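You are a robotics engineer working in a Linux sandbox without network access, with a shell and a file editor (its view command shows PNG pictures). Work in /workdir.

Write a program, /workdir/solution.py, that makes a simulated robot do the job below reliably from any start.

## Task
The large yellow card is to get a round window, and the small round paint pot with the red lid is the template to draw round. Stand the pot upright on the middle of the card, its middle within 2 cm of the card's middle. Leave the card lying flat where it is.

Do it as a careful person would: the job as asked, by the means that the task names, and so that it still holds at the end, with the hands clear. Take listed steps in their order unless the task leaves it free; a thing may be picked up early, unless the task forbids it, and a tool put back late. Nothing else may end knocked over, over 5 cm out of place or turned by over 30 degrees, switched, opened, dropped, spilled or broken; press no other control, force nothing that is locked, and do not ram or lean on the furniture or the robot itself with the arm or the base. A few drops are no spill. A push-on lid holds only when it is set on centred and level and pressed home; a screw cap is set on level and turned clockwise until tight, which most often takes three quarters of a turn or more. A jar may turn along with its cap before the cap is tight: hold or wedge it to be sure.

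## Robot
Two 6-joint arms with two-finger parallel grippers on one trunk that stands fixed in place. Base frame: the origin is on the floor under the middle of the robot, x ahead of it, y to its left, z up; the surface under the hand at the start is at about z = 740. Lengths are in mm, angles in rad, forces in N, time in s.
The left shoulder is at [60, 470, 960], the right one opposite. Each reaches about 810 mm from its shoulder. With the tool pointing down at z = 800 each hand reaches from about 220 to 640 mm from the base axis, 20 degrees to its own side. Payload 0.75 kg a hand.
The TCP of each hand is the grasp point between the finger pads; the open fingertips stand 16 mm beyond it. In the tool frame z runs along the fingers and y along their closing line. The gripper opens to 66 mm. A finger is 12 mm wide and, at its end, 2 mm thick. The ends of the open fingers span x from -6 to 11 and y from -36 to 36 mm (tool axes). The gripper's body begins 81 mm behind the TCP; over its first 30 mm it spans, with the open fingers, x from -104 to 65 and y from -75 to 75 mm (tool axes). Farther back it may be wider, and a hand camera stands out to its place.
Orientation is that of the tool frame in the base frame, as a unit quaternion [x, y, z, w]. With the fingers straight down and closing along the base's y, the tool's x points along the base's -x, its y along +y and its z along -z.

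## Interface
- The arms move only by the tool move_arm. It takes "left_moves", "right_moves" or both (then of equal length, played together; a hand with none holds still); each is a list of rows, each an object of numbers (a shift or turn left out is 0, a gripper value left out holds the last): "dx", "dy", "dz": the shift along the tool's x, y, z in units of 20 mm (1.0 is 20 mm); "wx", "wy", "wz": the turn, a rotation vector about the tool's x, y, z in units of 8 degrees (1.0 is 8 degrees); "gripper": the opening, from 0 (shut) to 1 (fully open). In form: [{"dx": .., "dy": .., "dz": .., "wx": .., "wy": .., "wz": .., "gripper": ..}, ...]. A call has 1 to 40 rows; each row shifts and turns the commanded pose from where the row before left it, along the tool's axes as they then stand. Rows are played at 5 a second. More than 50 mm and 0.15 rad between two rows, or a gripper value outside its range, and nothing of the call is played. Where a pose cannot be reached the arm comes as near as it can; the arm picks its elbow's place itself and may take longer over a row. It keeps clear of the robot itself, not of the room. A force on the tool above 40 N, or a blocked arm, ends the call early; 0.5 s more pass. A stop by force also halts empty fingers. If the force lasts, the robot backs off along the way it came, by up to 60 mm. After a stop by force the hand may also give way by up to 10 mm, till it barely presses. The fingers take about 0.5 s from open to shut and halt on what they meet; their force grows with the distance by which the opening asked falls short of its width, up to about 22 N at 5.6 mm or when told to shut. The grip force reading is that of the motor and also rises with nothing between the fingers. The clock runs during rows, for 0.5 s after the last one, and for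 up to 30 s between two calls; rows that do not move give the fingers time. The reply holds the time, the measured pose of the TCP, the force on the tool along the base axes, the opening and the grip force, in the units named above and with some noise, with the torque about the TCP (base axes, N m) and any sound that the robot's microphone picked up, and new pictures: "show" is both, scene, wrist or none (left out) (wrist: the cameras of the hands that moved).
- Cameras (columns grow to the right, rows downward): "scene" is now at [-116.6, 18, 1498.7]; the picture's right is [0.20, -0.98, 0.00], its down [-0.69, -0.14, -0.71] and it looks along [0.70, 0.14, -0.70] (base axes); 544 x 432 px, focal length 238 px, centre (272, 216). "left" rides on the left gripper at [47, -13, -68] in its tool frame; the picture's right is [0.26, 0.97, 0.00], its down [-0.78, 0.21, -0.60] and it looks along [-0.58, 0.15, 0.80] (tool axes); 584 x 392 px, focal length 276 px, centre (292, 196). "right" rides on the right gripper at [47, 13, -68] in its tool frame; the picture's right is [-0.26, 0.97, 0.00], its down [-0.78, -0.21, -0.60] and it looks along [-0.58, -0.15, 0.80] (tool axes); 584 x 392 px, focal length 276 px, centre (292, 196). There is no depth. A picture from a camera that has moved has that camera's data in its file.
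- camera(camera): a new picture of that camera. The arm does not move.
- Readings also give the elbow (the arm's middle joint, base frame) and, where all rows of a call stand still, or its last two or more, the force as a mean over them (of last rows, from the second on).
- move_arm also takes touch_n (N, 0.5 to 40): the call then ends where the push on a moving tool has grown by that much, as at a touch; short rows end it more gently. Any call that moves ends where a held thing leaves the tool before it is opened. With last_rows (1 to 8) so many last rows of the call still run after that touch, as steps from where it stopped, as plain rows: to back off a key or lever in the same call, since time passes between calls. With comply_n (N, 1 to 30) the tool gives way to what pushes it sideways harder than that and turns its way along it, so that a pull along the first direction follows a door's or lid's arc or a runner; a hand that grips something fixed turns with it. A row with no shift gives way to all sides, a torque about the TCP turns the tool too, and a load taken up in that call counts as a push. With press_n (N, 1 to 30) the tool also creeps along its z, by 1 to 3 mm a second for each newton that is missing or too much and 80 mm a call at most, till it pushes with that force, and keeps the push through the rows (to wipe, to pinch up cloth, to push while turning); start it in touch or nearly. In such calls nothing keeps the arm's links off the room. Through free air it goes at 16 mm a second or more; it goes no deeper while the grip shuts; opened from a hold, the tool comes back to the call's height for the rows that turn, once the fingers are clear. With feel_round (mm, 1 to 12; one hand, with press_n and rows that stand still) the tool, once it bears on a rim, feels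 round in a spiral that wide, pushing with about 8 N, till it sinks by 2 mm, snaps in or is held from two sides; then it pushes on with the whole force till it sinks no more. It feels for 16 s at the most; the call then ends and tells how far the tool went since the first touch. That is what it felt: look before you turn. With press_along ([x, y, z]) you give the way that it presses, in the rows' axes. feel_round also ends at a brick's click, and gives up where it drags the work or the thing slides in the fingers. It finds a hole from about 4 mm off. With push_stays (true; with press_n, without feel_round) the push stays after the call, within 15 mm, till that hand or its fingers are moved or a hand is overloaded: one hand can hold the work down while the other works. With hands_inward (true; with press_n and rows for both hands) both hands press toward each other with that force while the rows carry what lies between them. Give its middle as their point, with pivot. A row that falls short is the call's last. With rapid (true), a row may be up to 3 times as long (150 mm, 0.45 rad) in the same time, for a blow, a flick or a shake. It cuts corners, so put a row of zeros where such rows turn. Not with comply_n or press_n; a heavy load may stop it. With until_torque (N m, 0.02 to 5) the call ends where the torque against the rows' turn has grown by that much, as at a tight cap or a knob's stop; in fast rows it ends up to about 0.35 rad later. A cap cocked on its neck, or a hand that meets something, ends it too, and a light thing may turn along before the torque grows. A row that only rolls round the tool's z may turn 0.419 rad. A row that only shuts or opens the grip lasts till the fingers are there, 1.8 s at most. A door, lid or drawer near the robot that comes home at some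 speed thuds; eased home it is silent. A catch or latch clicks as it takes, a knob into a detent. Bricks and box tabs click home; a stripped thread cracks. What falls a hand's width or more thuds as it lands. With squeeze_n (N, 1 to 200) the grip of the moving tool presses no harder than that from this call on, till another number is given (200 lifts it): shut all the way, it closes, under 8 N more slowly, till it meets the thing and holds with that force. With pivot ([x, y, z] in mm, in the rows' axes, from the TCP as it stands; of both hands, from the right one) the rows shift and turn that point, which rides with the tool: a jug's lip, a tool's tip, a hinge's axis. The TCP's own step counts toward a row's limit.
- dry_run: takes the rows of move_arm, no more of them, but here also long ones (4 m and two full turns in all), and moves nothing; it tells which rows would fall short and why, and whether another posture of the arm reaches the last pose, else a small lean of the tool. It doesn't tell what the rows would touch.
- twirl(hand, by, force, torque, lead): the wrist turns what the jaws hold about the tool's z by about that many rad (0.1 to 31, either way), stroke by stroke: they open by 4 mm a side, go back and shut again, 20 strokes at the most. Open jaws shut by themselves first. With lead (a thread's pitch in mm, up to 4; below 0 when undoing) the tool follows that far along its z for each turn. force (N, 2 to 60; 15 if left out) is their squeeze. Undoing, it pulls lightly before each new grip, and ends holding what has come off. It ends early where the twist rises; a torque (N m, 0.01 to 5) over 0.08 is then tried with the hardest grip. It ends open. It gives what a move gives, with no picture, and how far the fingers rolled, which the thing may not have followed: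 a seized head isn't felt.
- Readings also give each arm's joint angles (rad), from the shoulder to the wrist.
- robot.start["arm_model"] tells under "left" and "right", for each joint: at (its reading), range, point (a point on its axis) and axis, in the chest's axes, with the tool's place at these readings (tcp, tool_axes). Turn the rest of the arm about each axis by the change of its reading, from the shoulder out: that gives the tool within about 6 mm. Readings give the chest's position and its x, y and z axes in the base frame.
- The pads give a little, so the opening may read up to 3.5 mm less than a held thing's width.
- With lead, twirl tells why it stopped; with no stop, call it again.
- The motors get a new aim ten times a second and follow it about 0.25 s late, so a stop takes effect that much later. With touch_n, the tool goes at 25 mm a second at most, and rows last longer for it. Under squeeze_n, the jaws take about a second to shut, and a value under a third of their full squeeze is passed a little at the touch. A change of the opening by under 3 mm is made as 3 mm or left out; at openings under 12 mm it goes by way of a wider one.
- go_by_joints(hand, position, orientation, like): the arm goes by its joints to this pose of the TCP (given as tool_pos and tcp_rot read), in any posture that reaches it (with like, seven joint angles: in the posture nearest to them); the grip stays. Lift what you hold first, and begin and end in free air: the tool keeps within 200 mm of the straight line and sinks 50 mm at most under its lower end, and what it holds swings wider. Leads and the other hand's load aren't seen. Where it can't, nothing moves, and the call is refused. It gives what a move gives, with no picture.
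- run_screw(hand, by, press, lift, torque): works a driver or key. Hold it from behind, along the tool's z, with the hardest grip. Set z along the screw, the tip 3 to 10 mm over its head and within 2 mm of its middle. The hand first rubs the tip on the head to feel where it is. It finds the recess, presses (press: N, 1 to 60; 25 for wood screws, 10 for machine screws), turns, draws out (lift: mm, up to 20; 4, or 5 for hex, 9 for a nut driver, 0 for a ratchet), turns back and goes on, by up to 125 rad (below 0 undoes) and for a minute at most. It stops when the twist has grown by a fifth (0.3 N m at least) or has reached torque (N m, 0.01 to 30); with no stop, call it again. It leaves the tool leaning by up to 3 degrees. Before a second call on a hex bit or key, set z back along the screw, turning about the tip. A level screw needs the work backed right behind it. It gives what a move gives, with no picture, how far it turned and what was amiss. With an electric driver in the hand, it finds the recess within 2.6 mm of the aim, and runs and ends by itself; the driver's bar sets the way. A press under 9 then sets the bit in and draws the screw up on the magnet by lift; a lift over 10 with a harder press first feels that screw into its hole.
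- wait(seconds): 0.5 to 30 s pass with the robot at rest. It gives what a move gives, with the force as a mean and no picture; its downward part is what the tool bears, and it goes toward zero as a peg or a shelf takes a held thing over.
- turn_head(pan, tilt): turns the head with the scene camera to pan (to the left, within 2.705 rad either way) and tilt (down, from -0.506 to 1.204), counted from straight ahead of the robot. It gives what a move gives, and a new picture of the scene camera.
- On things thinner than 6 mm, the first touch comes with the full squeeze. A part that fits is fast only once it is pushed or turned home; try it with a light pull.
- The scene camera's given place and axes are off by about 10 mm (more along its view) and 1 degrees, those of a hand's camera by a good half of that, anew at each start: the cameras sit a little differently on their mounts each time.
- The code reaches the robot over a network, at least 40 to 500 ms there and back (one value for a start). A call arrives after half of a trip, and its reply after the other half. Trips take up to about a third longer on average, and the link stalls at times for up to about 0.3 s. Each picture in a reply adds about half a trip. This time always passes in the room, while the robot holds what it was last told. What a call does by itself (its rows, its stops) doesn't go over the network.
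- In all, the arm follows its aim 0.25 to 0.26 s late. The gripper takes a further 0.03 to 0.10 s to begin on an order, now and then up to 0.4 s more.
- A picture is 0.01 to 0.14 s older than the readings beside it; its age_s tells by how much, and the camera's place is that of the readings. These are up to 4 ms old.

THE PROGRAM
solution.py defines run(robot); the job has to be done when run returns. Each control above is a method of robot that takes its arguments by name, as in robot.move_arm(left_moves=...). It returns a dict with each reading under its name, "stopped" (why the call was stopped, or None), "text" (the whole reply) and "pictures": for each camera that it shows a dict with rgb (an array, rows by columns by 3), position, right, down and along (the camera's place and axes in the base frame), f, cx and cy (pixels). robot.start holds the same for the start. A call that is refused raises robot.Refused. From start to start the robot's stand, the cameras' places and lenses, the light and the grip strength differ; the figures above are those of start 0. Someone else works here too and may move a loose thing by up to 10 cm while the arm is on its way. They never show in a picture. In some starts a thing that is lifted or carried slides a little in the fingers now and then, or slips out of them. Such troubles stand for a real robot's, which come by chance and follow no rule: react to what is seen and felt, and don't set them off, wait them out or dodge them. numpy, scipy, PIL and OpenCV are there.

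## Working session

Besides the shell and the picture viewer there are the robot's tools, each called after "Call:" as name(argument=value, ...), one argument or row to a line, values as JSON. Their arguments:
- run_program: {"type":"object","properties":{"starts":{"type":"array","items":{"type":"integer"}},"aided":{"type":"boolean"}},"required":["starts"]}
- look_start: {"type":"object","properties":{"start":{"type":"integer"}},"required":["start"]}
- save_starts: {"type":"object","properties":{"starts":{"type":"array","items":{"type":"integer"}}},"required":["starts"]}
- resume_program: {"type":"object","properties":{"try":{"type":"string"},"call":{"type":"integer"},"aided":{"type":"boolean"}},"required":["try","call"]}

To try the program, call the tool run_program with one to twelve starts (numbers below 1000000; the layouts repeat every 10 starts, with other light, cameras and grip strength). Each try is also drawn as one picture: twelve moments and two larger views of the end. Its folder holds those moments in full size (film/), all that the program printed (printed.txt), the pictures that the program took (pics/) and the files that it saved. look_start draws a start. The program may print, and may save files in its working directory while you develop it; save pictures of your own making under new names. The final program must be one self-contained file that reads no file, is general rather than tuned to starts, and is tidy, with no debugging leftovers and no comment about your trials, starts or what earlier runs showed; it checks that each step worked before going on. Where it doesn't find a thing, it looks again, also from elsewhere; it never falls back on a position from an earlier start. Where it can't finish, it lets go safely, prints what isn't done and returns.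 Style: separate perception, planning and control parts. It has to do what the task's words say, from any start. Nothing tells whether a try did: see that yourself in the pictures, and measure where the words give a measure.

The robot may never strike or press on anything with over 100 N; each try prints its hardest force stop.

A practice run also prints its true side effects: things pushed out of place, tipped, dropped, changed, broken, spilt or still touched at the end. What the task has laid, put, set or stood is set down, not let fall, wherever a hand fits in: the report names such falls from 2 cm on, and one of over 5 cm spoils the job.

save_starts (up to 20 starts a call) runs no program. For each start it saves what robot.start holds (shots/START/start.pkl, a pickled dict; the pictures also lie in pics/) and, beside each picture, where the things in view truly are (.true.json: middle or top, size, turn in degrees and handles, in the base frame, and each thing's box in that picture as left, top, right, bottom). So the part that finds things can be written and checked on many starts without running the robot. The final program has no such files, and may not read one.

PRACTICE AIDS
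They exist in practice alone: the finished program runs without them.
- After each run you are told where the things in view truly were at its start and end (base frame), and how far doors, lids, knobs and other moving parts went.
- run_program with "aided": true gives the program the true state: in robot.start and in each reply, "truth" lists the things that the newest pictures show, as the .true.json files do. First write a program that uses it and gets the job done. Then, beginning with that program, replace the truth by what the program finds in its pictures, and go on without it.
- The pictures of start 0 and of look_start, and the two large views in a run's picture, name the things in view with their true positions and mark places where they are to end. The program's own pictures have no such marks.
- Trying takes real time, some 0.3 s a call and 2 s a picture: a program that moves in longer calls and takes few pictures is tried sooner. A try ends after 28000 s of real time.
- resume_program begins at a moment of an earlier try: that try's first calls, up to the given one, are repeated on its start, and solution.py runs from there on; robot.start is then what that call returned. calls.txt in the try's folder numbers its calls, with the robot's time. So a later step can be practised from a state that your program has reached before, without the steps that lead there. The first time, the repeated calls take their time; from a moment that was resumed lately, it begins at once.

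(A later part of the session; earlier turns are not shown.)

View /workdir/dev/m_scene.png

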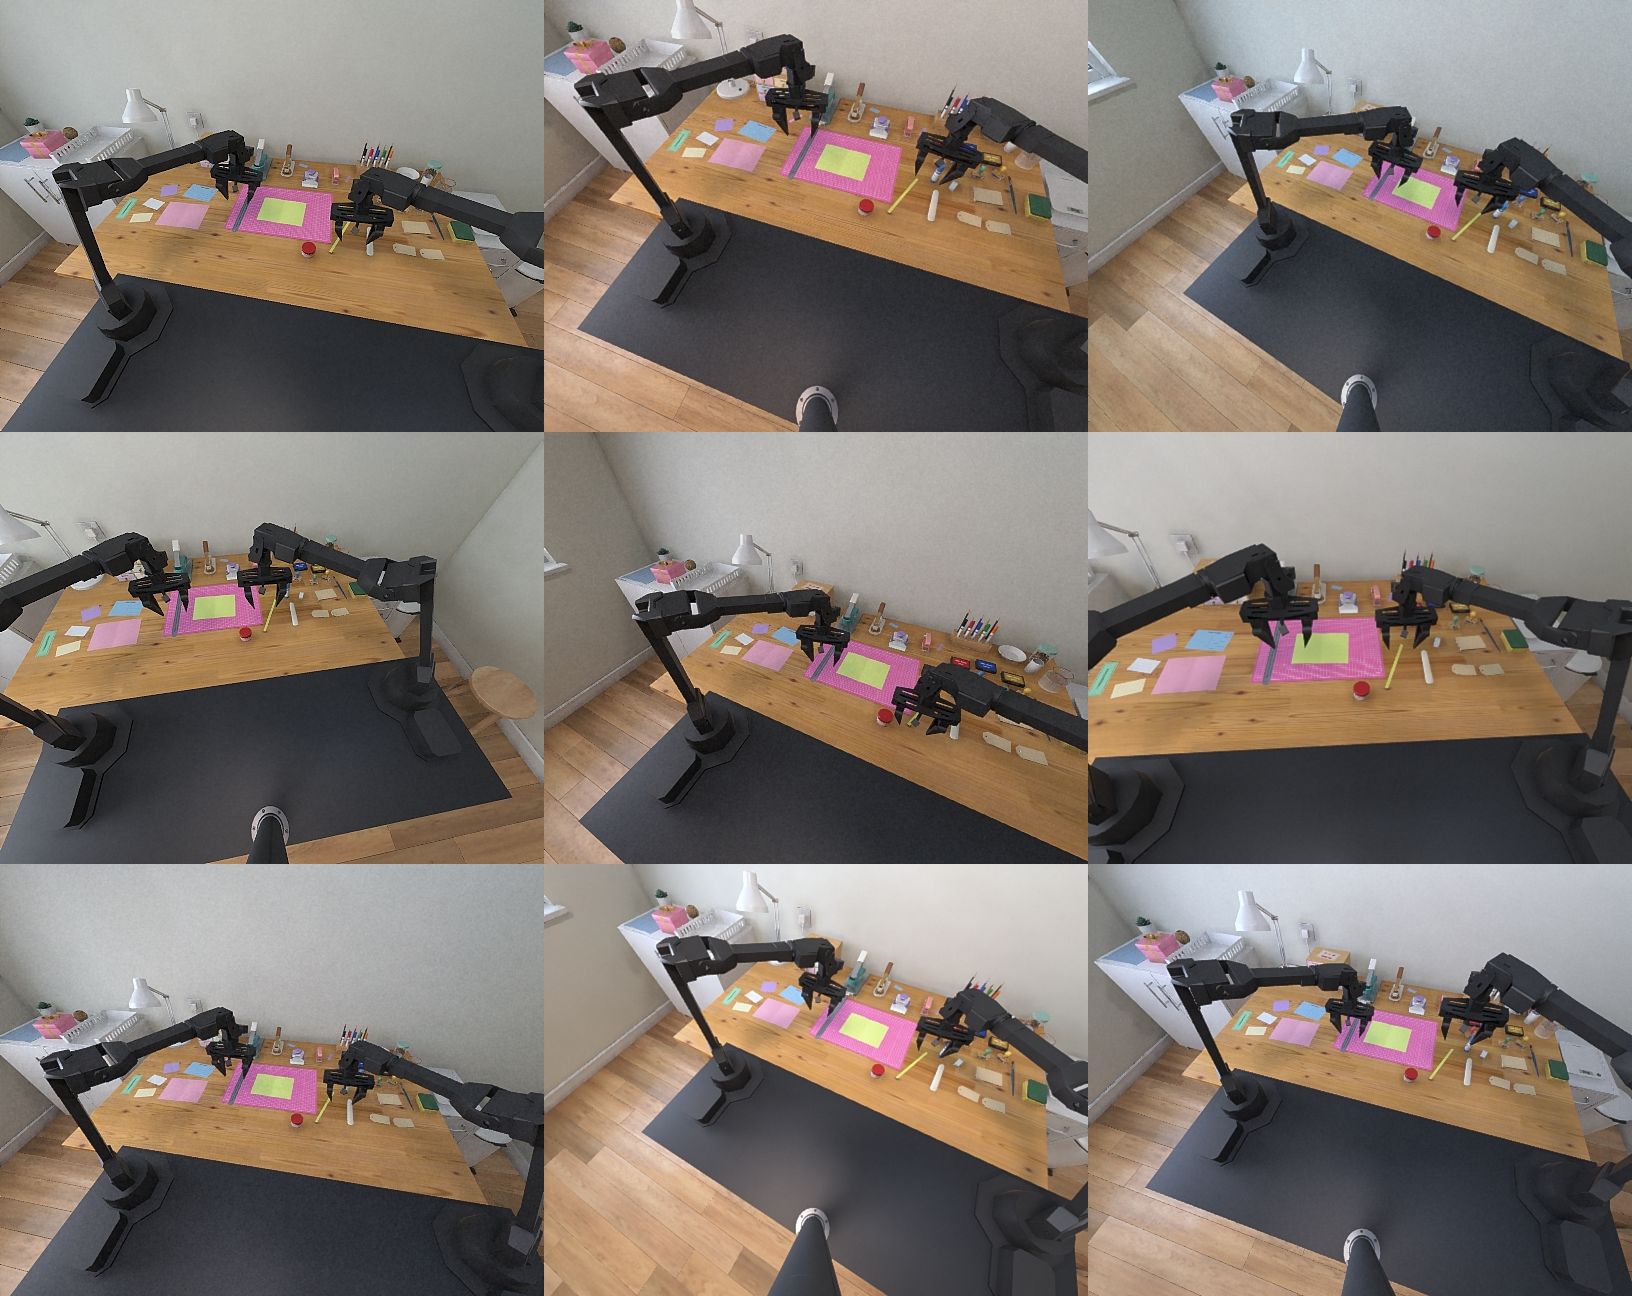

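View /workdir/dev/m_left.png

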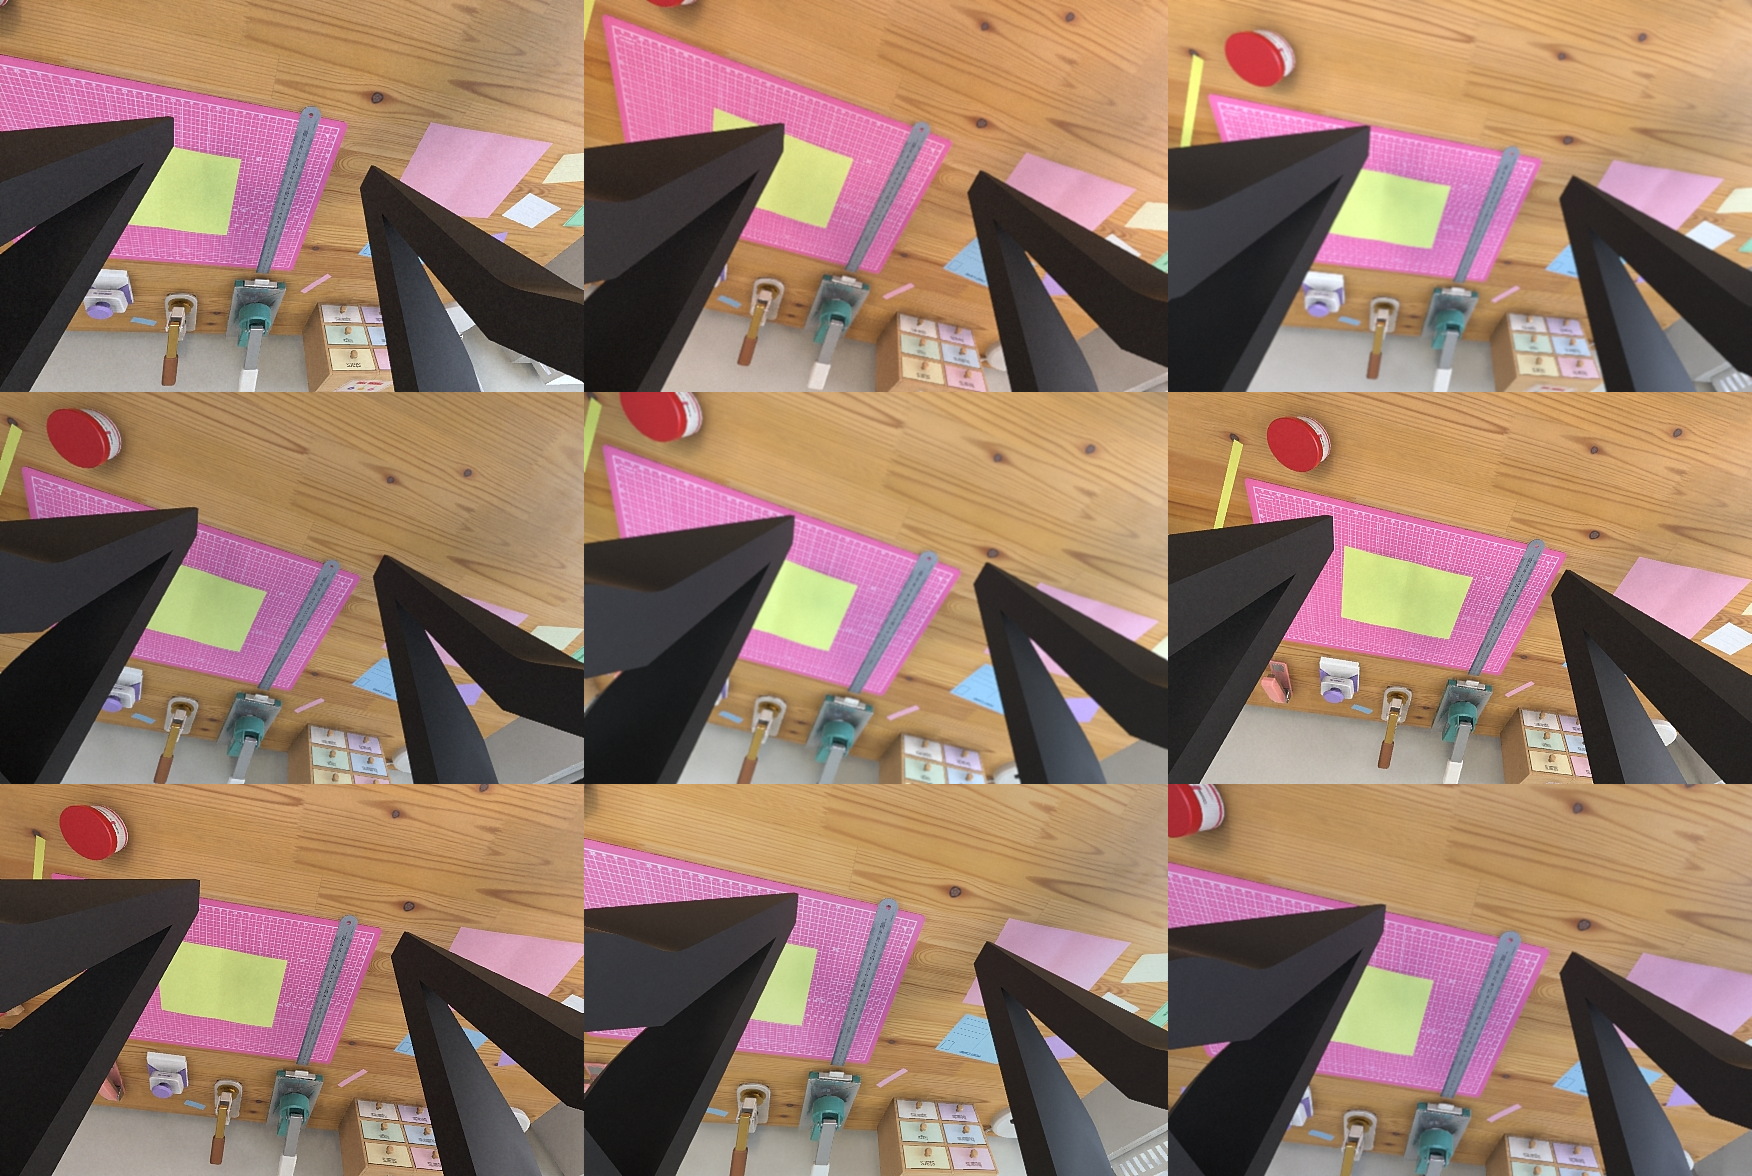

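View /workdir/dev/m_right.png

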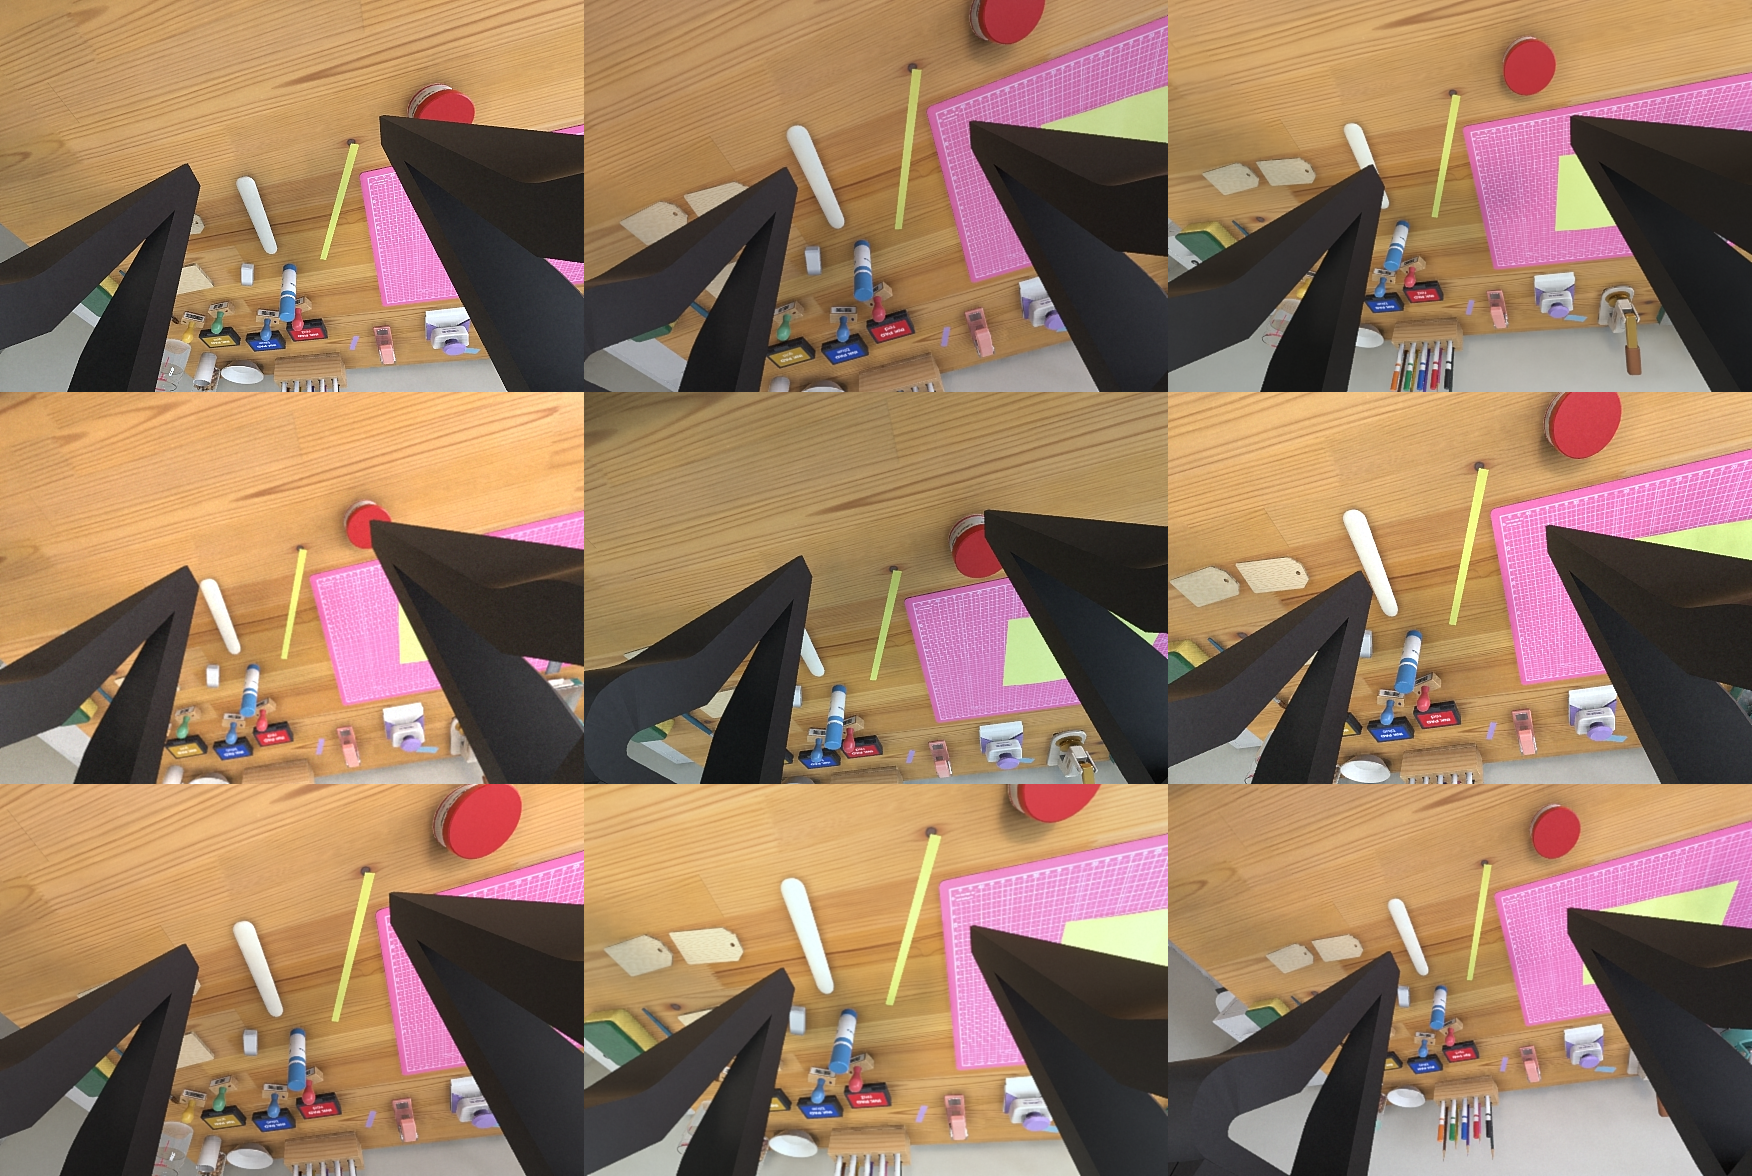

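```bash
cd /workdir; cat > dev/a.py <<'E'
import json,pickle,numpy as np
from scipy.spatial.transform import Rotation as Ro
np.set_printoptions(precision=3,suppress=True,linewidth=200)
for i in range(20):
    s=pickle.load(open(f'shots/{i}/start.pkl','rb'))
    t=json.load(open(f'shots/{i}/pics/000_scene.true.json'))['things']
    pot=[o for o in t if o['name']=='paint pot'][0]['centre']
    card=[o for o in t if o['name']=='perforated card'][0]['centre']
    R=Ro.from_quat(s['left_tcp_rot']).as_matrix();p=np.array(s['left_tool_pos'])
    c=s['pictures']['left']
    print(i,pot[:2],card[:2],'dL %.0f %.0f'%(np.hypot(pot[0]-60,pot[1]-470),np.hypot(card[0]-60,card[1]-470)),R.T@(c['position']-p),R.T@c['along'],c['f'],s['pictures']['scene']['f'],s['pictures']['right']['f'],c['rgb'].shape,s['pictures']['scene']['rgb'].shape)
E
python3 dev/a.py; python3 -c "
import pickle,cv2
s=pickle.load(open('/workdir/shots/5/start.pkl','rb'))
cv2.imwrite('/workdir/dev/z.png',cv2.resize(s['pictures']['left']['rgb'][:,:,::-1],None,fx=2.5,fy=2.5,interpolation=cv2.INTER_CUBIC))"
```

```text
0 [430.0, 10.0] [643.0, 146.0] dL 590 667 [ 47.455 -11.987 -67.702] [-0.576  0.154  0.803] 276.2 238.3 276.2 (392, 584, 3) (432, 544, 3)
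1 [380.0, 10.0] [593.0, 146.0] dL 560 624 [ 47.441 -11.559 -67.517] [-0.577  0.152  0.803] 276.2 245.2 276.2 (392, 584, 3) (432, 544, 3)
2 [380.0, -40.0] [593.0, 96.0] dL 602 651 [ 48.605 -12.26  -67.41 ] [-0.578  0.153  0.802] 276.2 207.4 276.2 (392, 584, 3) (432, 544, 3)
3 [430.0, 10.0] [643.0, 146.0] dL 590 667 [ 47.088 -13.345 -67.633] [-0.575  0.154  0.804] 276.2 207.7 276.2 (392, 584, 3) (432, 544, 3)
4 [380.0, 10.0] [593.0, 146.0] dL 560 624 [ 48.153 -13.086 -67.591] [-0.576  0.153  0.803] 276.2 228.6 276.2 (392, 584, 3) (432, 544, 3)
5 [380.0, -40.0] [593.0, 96.0] dL 602 651 [ 47.141 -13.123 -67.56 ] [-0.575  0.153  0.803] 276.2 277.2 276.2 (392, 584, 3) (432, 544, 3)
6 [430.0, 10.0] [643.0, 146.0] dL 590 667 [ 47.752 -12.553 -67.528] [-0.577  0.151  0.803] 276.2 210.4 276.2 (392, 584, 3) (432, 544, 3)
7 [380.0, 10.0] [593.0, 146.0] dL 560 624 [ 47.218 -11.823 -67.572] [-0.576  0.154  0.803] 276.2 208.6 276.2 (392, 584, 3) (432, 544, 3)
8 [380.0, -40.0] [593.0, 96.0] dL 602 651 [ 47.917 -11.719 -67.539] [-0.576  0.151  0.803] 276.2 213.5 276.2 (392, 584, 3) (432, 544, 3)
9 [430.0, 10.0] [643.0, 146.0] dL 590 667 [ 46.815 -12.887 -67.506] [-0.574  0.153  0.804] 276.2 216.5 276.2 (392, 584, 3) (432, 544, 3)
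10 [430.0, 10.0] [643.0, 146.0] dL 590 667 [ 47.844 -13.456 -67.829] [-0.576  0.152  0.803] 276.2 219.9 276.2 (392, 584, 3) (432, 544, 3)
11 [380.0, 10.0] [593.0, 146.0] dL 560 624 [ 46.874 -12.596 -67.211] [-0.577  0.153  0.802] 276.2 214.1 276.2 (392, 584, 3) (432, 544, 3)
12 [380.0, -40.0] [593.0, 96.0] dL 602 651 [ 47.482 -11.753 -67.612] [-0.577  0.153  0.803] 276.2 206.7 276.2 (392, 584, 3) (432, 544, 3)
13 [430.0, 10.0] [643.0, 146.0] dL 590 667 [ 47.855 -12.686 -67.902] [-0.579  0.152  0.801] 276.2 210.1 276.2 (392, 584, 3) (432, 544, 3)
14 [380.0, 10.0] [593.0, 146.0] dL 560 624 [ 47.781 -11.99  -67.487] [-0.577  0.153  0.802] 276.2 277.7 276.2 (392, 584, 3) (432, 544, 3)
15 [380.0, -40.0] [593.0, 96.0] dL 602 651 [ 47.977 -13.258 -67.532] [-0.576  0.154  0.803] 276.2 280.1 276.2 (392, 584, 3) (432, 544, 3)
16 [430.0, 10.0] [643.0, 146.0] dL 590 667 [ 46.259 -12.573 -65.743] [-0.576  0.153  0.803] 276.2 259.4 276.2 (392, 584, 3) (432, 544, 3)
17 [380.0, 10.0] [593.0, 146.0] dL 560 624 [ 48.516 -12.555 -67.516] [-0.576  0.152  0.803] 276.2 274.7 276.2 (392, 584, 3) (432, 544, 3)
18 [380.0, -40.0] [593.0, 96.0] dL 602 651 [ 47.514 -12.021 -67.245] [-0.576  0.152  0.803] 276.2 209.1 276.2 (392, 584, 3) (432, 544, 3)
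19 [430.0, 10.0] [643.0, 146.0] dL 590 667 [ 47.117 -11.988 -67.498] [-0.576  0.152  0.803] 276.2 249.4 276.2 (392, 584, 3) (432, 544, 3)
```

View /workdir/dev/z.png

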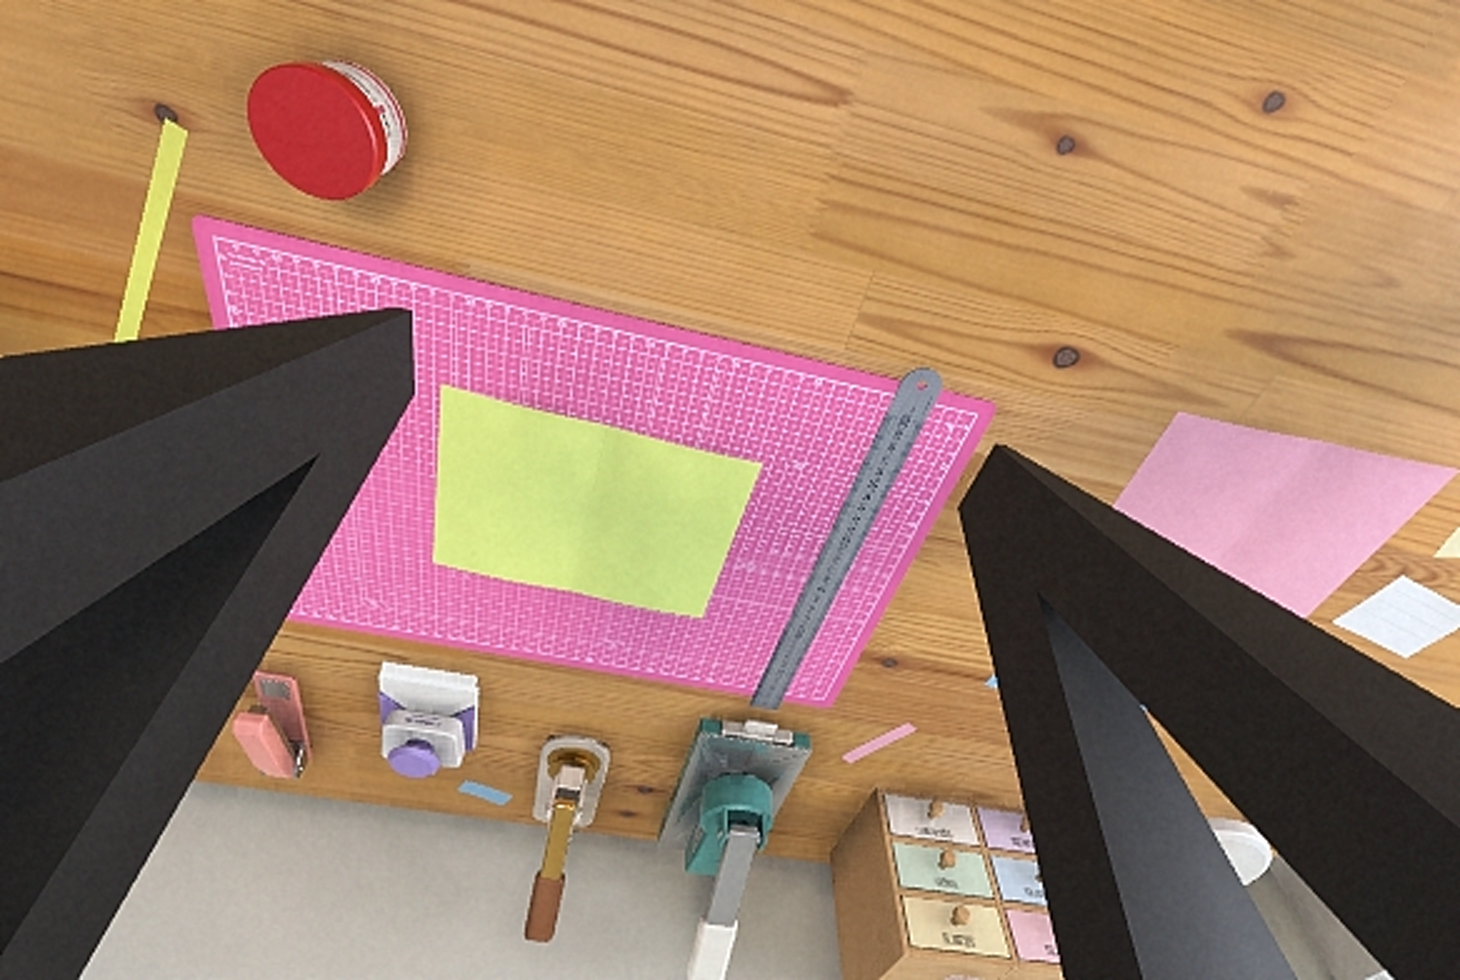

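```bash
cd /workdir; cat > dev/explib.py <<'E'
import pickle
import numpy as np
from scipy.spatial.transform import Rotation as Ro
np.set_printoptions(precision=1, suppress=True, linewidth=200)
SH = {'left': np.array([60., 470.]), 'right': np.array([60., -470.])}
LOG = []

def orient(az, tilt):
    u = np.array([np.cos(az), np.sin(az), 0.])
    z = u*np.sin(tilt) - np.array([0, 0, np.cos(tilt)])
    y = np.array([-u[1], u[0], 0.])
    return np.column_stack([np.cross(y, z), y, z])

class Arm:
    def __init__(s, robot, side):
        s.r, s.side = robot, side
        s.take(robot.start)
        s.cp, s.cR = s.p.copy(), s.R.copy()
    def take(s, rep):
        s.rep = rep
        s.p = np.array(rep[s.side+'_tool_pos'], float)
        s.R = Ro.from_quat(rep[s.side+'_tcp_rot']).as_matrix()
    def go(s, p, R, step=30., grip=None, tag='', hold=0, **kw):
        p = np.array(p, float)
        rv = Ro.from_matrix(s.cR.T@R).as_rotvec()
        n = max(1, int(np.ceil(np.linalg.norm(p-s.cp)/step)), int(np.ceil(np.linalg.norm(rv)/0.1)))
        rows = []; Rk = s.cR
        for k in range(n):
            d = Rk.T@(p-s.cp)/n/20; w = np.degrees(rv)/n/8
            row = dict(dx=d[0], dy=d[1], dz=d[2], wx=w[0], wy=w[1], wz=w[2])
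            row = {a: float(b) for a, b in row.items()}
            if grip is not None: row['gripper'] = grip
            rows.append(row); Rk = Rk@Ro.from_rotvec(rv/n).as_matrix()
        rows += [{'dx': 0.0}]*hold
        rep = s.r.move_arm(**{s.side+'_moves': rows}, **kw)
        s.cp, s.cR = p, R
        s.take(rep)
        print(tag, 't', rep['clock'], 'cmd', p, 'err', s.p-p, 'rot', np.degrees(Ro.from_matrix(s.R@R.T).as_rotvec()), 'F', rep[s.side+'_contact_force'], 'w', rep[s.side+'_width'], rep[s.side+'_grasp_force'], rep['stopped'])
        LOG.append((tag, p, R, dict(rep)))
        return rep
def save():
    pickle.dump(LOG, open('log.pkl', 'wb'))
def thing(rep, name):
    c = [o for o in rep.get('truth', []) if o['name'] == name]
    return c
E
cat > dev/e1.py <<'E'
def run(robot):
    tr = robot.start['truth']
    print(type(tr), str(tr)[:300])
    if isinstance(tr, dict): tr = tr.get('things') or sum([v for v in tr.values() if isinstance(v, list)], [])
    pot = np.array([o for o in tr if o['name'] == 'paint pot'][0]['centre'])
    card = np.array(min([o for o in tr if o['name'] == 'perforated card'], key=lambda o: abs(o['centre'][1]))['centre'])
    L, Rr = Arm(robot, 'left'), Arm(robot, 'right')
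    Rr.go([300, -350, 1020], Rr.cR, tag='park')
    print(Rr.rep['text'])
    for k in range(2): L.go(L.cp, L.cR, tag='zero')
    az = np.arctan2(*(pot[:2]-SH['left'])[::-1]); tilt = np.radians(30)
    R = orient(az, tilt); z = R[:, 2]
    g = np.array([pot[0], pot[1], 770.])
    L.go(g-z*150, R, tag='hover150', show='both')
    for k in range(2): L.go(L.cp, L.cR, tag='zero')
    L.go(g-z*100, R, tag='hover100', show='wrist')
    L.go(g-z*60, R, tag='hover60', show='both')
    for k in range(3):
        L.go(L.cp+(g-z*60-L.p), R, tag='corr')
    L.go(L.cp, R, tag='half', grip=0.5, hold=3, show='wrist')
    L.go(L.cp, R, tag='shut', grip=0.0, hold=3, show='wrist')
    L.go(L.cp, R, tag='open', grip=1.0, hold=3, show='wrist')
    print(L.rep['text'])
    az = np.arctan2(*(card[:2]-SH['left'])[::-1]); R = orient(az, tilt); z = R[:, 2]
    g = np.array([card[0], card[1], 800.])
    L.go(g-z*120, R, tag='card120', show='both')
    L.go(g, R, tag='card0', show='both')
    print(L.rep['text'])
    save()
E
cat dev/explib.py dev/e1.py > solution.py
```

```text
(no output)
```

Call:
run_program(
  starts=[0],
  aided=true,
)

```text
start 0: the program ran to its end; ended at 24 s after 16 calls; force stops 0; side effects: none; picture: runs/002_start0/film.png
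truly, at the start (base frame, mm): paint pot middle [430.0, 10.0, 760.0], turned -90.0 degrees; perforated card middle [643.0, 146.0, 744.0], its own corners [[572.0, 249.0, 742.0], [564.0, 50.0, 742.0], [714.0, 44.0, 742.0], [722.0, 243.0, 742.0]], 100% lying open; paint pot lid middle [430.0, 10.0, 776.0], turned -90.0 degrees; paper strip middle [550.0, -114.0, 740.0], its own corners [[452.0, -78.0, 740.0], [645.0, -160.0, 740.0], [649.0, -151.0, 740.0], [456.0, -69.0, 740.0]], 100% lying open; paper folding stick middle [535.0, -225.0, 743.0], turned -4.0 degrees; steel ruler middle [651.0, 321.0, 742.0], turned 179.0 degrees; cutting mat middle [650.0, 150.0, 741.0], turned -90.0 degrees; glue stick cap middle [655.0, -215.0, 816.0], turned -90.0 degrees; wooden gift tag middle [515.0, -350.0, 741.0], turned -96.0 degrees; glue stick middle [655.0, -215.0, 778.0], turned -90.0 degrees; eraser middle [650.0, -290.0, 745.0], turned -22.0 degrees; perforated card middle [545.0, 585.0, 742.0], its own corners [[467.0, 682.0, 740.0], [474.0, 483.0, 740.0], [623.0, 488.0, 740.0], [616.0, 687.0, 740.0]], 100% lying open; wooden gift tag middle [510.0, -445.0, 741.0], turned -85.0 degrees
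truly, at the end (base frame, mm): paint pot middle [430.0, 10.0, 760.0], turned -90.0 degrees; perforated card middle [643.0, 146.0, 744.0], its own corners [[572.0, 249.0, 742.0], [564.0, 50.0, 742.0], [714.0, 44.0, 742.0], [722.0, 243.0, 742.0]], 100% lying open; cutting mat middle [650.0, 150.0, 741.0], turned -90.0 degrees; steel ruler middle [651.0, 321.0, 742.0], turned 179.0 degrees; paint pot lid middle [430.0, 10.0, 776.0], turned -90.0 degrees; paper strip middle [550.0, -114.0, 740.0], its own corners [[452.0, -78.0, 740.0], [645.0, -160.0, 740.0], [649.0, -151.0, 740.0], [456.0, -69.0, 740.0]], 100% lying open; corner rounder middle [888.0, 40.0, 755.0], turned -90.0 degrees; corner rounder button middle [908.0, 40.0, 779.0], slid to -0.0 (shut 0.0, open 8.0); punch drawer middle [889.0, 320.0, 748.0], slid to 0.0 (shut 0.0, open 92.0); circle punch ram middle [915.0, 320.0, 777.0], slid to -0.0 (shut 0.0, open 4.0); seal embosser middle [976.0, 170.0, 774.0], turned -90.0 degrees; embosser lever middle [979.0, 170.0, 835.0], turned to -0.0 degrees (shut 0.0, open 28.0); wooden gift tag middle [515.0, -350.0, 741.0], turned -96.0 degrees; glue stick cap middle [655.0, -215.0, 816.0], turned -90.0 degrees; glue stick middle [655.0, -215.0, 778.0], turned -90.0 degrees; wooden gift tag middle [510.0, -445.0, 741.0], turned -85.0 degrees
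truly, parts that move: corner rounder button slides from 0 (shut) to 8 (open) mm: -0 at the start, -0 to -0 on the way, -0 at the end; punch drawer slides from 0 (shut) to 92 (open) mm: 0 at the start, 0 to 0 on the way, 0 at the end; embosser upper die slides from 0 (shut) to 4 (open) mm: -0 at the start, -0 to -0 on the way, -0 at the end; circle punch ram slides from 0 (shut) to 4 (open) mm: -0 at the start, -0 to -0 on the way, -0 at the end; embosser lever turns from 0 (shut) to 28 (open) degrees: -0 at the start, -0 to -0 on the way, -0 at the end
, 2.3] w 66.0 0.0 None
corr t 13.5 cmd [410.9  30.1 817.9] err [2.7 0.8 3.8] rot [ 0.3 -0.3  0.3] F [0.4, 0.0, 2.8] w 66.0 0.1 None
corr t 14.4 cmd [408.5  32.6 818.1] err [ 2.7  1.  -0.5] rot [ 0.5 -0.1  0.3] F [8.2, -7.7, 0.7] w 66.0 0.1 None
half t 16.1 cmd [408.5  32.6 818.1] err [ 1.2  2.2 -2.4] rot [ 0.7 -0.2 -0.1] F [0.7, -0.7, -1.3] w 32.9 0.0 None
shut t 17.9 cmd [408.5  32.6 818.1] err [ 0.6  2.  -2.6] rot [0.6 0.  0.1] F [3.4, -5.4, -0.4] w 0.0 17.3 None
open t 19.8 cmd [408.5  32.6 818.1] err [ 0.4  1.6 -2.6] rot [0.4 0.1 0. ] F [1.7, -4.5, -0.6] w 66.0 0.1 None
clock: 19.8
left_tool_pos: [408.9, 34.2, 815.5]
left_tcp_rot: [0.418, 0.872, -0.109, 0.231]
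left_contact_force: [1.7, -4.5, -0.6]
left_mean force: [3.9, -5.48, -0.7]
left_ft_torque: [0.03, -0.05, 0.01]
left_width: 66.0
left_grasp_force: 0.1
left_joint angles: [0.897, 0.613, 0.0, 1.609, -0.012, 0.403, 0.012]
left_elbow: [198.0, 296.9, 1171.2]
right_tool_pos: [298.2, -349.2, 1018.8]
right_tcp_rot: [0.001, 1.0, 0.0, -0.007]
right_contact_force: [5.9, 3.7, -0.6]
right_mean force: [5.72, 3.36, -0.53]
right_ft_torque: [0.01, -0.12, -0.04]
right_width: 66.0
right_grasp_force: 0.0
right_joint angles: [0.464, -0.283, 0.0, 2.009, 0.007, 1.431, 0.464]
right_elbow: [36.1, -482.0, 1264.9]
left joints allow a turn about the tool's z of: [2.967, -2.967]
chest position: [-0.0, -0.0, 959.9]
chest axes: [[1.0, 0.0, 0.0], [0.0, 1.0, 0.0], [0.0, 0.0, 1.0]]
head pan, tilt: [0.197, 0.782]
card120 t 22.4 cmd [590.6 175.1 903.9] err [-4.3 -0.3  3.7] rot [-0.  -0.2 -0.2] F [-19.3, 11.7, -0.6] w 66.0 0.1 None
card0 t 24.2 cmd [643. 146. 800.] err [-1.2  0.   1.6] rot [-0. -0.  0.] F [-27.2, 13.8, 3.7] w 66.0 0.0 None
clock: 24.2
left_tool_pos: [641.8, 146.0, 801.6]
left_tcp_rot: [0.242, 0.935, -0.065, 0.251]
left_contact_force: [-27.2, 13.8, 3.7]
left_ft_torque: [-0.11, -0.33, 0.02]
left_width: 66.0
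left_grasp_force: 0.0
left_joint angles: [0.508, 0.988, 0.0, 0.925, -0.003, 0.703, 0.005]
left_elbow: [306.9, 332.1, 1074.8]
right_tool_pos: [298.0, -349.3, 1018.9]
right_tcp_rot: [0.001, 1.0, 0.0, -0.007]
right_contact_force: [4.9, 3.2, -0.7]
right_ft_torque: [-0.01, -0.12, -0.03]
right_width: 66.0
right_grasp_force: 0.1
right_joint angles: [0.464, -0.284, 0.0, 2.009, 0.007, 1.431, 0.464]
right_elbow: [36.1, -482.0, 1264.9]
left joints allow a turn about the tool's z of: [2.967, -2.967]
chest position: [-0.0, -0.0, 959.9]
chest axes: [[1.0, 0.0, 0.0], [0.0, 1.0, 0.0], [0.0, 0.0, 1.0]]
head pan, tilt: [0.197, 0.782]
```

```bash
cd /workdir; ls -R runs | head -50; grep -E "cmd" runs/002_start0/printed.txt; cat runs/002_start0/calls.txt | cut -c1-200 | head -5
```

```text
runs:
002_start0

runs/002_start0:
calls.txt
film
film.png
log.pkl
pics
printed.txt
solution.py

runs/002_start0/film:
00_0s.png
01_7s.png
02_7s.png
03_11s.png
04_11s.png
05_18s.png
06_18s.png
07_22s.png
08_22s.png
09_24s.png
10_24s.png
11_24s.png

runs/002_start0/pics:
000_left.json
000_left.png
000_right.json
000_right.png
000_scene.json
000_scene.png
004_left.json
004_left.png
004_scene.json
004_scene.png
007_left.json
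007_left.png
008_left.json
008_left.png
008_scene.json
008_scene.png
012_left.json
012_left.png
013_left.json
013_left.png
015_left.json
015_left.png
016_left.json
park t 2.4 cmd [ 300. -350. 1020.] err [ 1.   3.3 -1.1] rot [ 0.6  0.1 -0. ] F [11.1, 6.5, 3.7] w 66.0 0.0 None
zero t 3.3 cmd [418.7 252.2 999. ] err [ 0.1 -0.1 -0.1] rot [0. 0. 0.] F [1.0, -1.2, 2.0] w 66.0 0.2 None
zero t 4.2 cmd [418.7 252.2 999. ] err [ 0.1 -0.1 -0.1] rot [0. 0. 0.] F [2.0, -1.9, 1.2] w 66.0 0.0 None
hover150 t 7.1 cmd [383.   68.4 899.9] err [2.9 1.7 8.3] rot [-0.2 -0.7  0.6] F [2.3, -2.1, 5.1] w 66.0 0.1 None
zero t 8.2 cmd [383.   68.4 899.9] err [2.9 1.4 6.2] rot [-0.2 -0.6  0.5] F [0.5, -0.2, 5.5] w 66.0 0.0 None
zero t 9.1 cmd [383.   68.4 899.9] err [2.7 1.5 5.9] rot [-0.2 -0.6  0.5] F [0.2, 0.0, 5.3] w 66.0 0.0 None
hover100 t 10.1 cmd [398.7  49.  856.6] err [-0.9  5.   3. ] rot [ 0.5 -0.   0.4] F [-10.3, 12.2, 1.9] w 66.0 0.0 None
hover60 t 11.3 cmd [411.2  33.4 822. ] err [-1.4  4.9  3.7] rot [ 0.5 -0.   0.3] F [-10.2, 13.3, 4.5] w 66.0 0.0 None
corr t 12.4 cmd [412.6  28.5 818.2] err [0.3 3.2 4.1] rot [ 0.3 -0.3  0.3] F [-11.2, 14.9, 2.3] w 66.0 0.0 None
corr t 13.5 cmd [410.9  30.1 817.9] err [2.7 0.8 3.8] rot [ 0.3 -0.3  0.3] F [0.4, 0.0, 2.8] w 66.0 0.1 None
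corr t 14.4 cmd [408.5  32.6 818.1] err [ 2.7  1.  -0.5] rot [ 0.5 -0.1  0.3] F [8.2, -7.7, 0.7] w 66.0 0.1 None
half t 16.1 cmd [408.5  32.6 818.1] err [ 1.2  2.2 -2.4] rot [ 0.7 -0.2 -0.1] F [0.7, -0.7, -1.3] w 32.9 0.0 None
shut t 17.9 cmd [408.5  32.6 818.1] err [ 0.6  2.  -2.6] rot [0.6 0.  0.1] F [3.4, -5.4, -0.4] w 0.0 17.3 None
open t 19.8 cmd [408.5  32.6 818.1] err [ 0.4  1.6 -2.6] rot [0.4 0.1 0. ] F [1.7, -4.5, -0.6] w 66.0 0.1 None
card120 t 22.4 cmd [590.6 175.1 903.9] err [-4.3 -0.3  3.7] rot [-0.  -0.2 -0.2] F [-19.3, 11.7, -0.6] w 66.0 0.1 None
card0 t 24.2 cmd [643. 146. 800.] err [-1.2  0.   1.6] rot [-0. -0.  0.] F [-27.2, 13.8, 3.7] w 66.0 0.0 None
1 2.4 s move_arm
2 3.3 s move_arm
3 4.2 s move_arm
4 7.1 s move_arm
5 8.2 s move_arm
```

View /workdir/runs/002_start0/film.png

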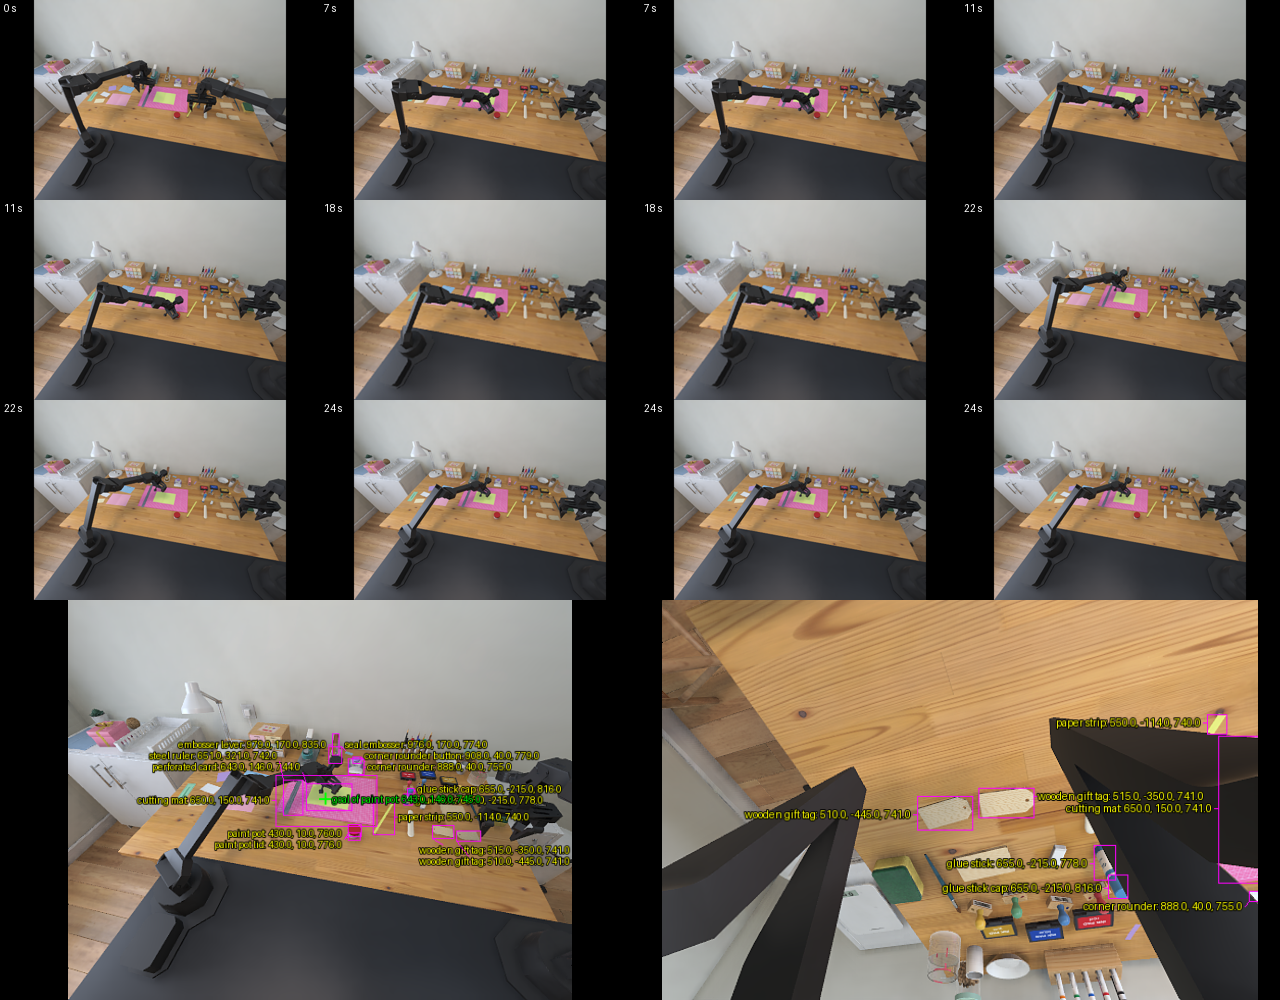

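```bash
cd /workdir; cat > dev/mont.py <<'E'
import sys,cv2,numpy as np
out,cols=sys.argv[1],int(sys.argv[2])
ims=[]
for f in sys.argv[3:]:
    im=cv2.imread(f); c=np.zeros((432,584,3),np.uint8); im=im[:432,:584]; c[:im.shape[0],:im.shape[1]]=im
    cv2.putText(c,f.replace('runs/','').replace('/pics/',' '),(4,425),0,0.5,(0,255,255),1); ims.append(c)
while len(ims)%cols: ims.append(ims[0]*0)
cv2.imwrite(out,np.vstack([np.hstack(ims[r:r+cols]) for r in range(0,len(ims),cols)]))
E
d=runs/002_start0/pics; python3 dev/mont.py dev/z.png 3 $d/004_left.png $d/007_left.png $d/008_left.png $d/012_left.png $d/013_left.png $d/015_left.png $d/016_left.png $d/016_scene.png $d/008_scene.png
```

```text
(no output)
```

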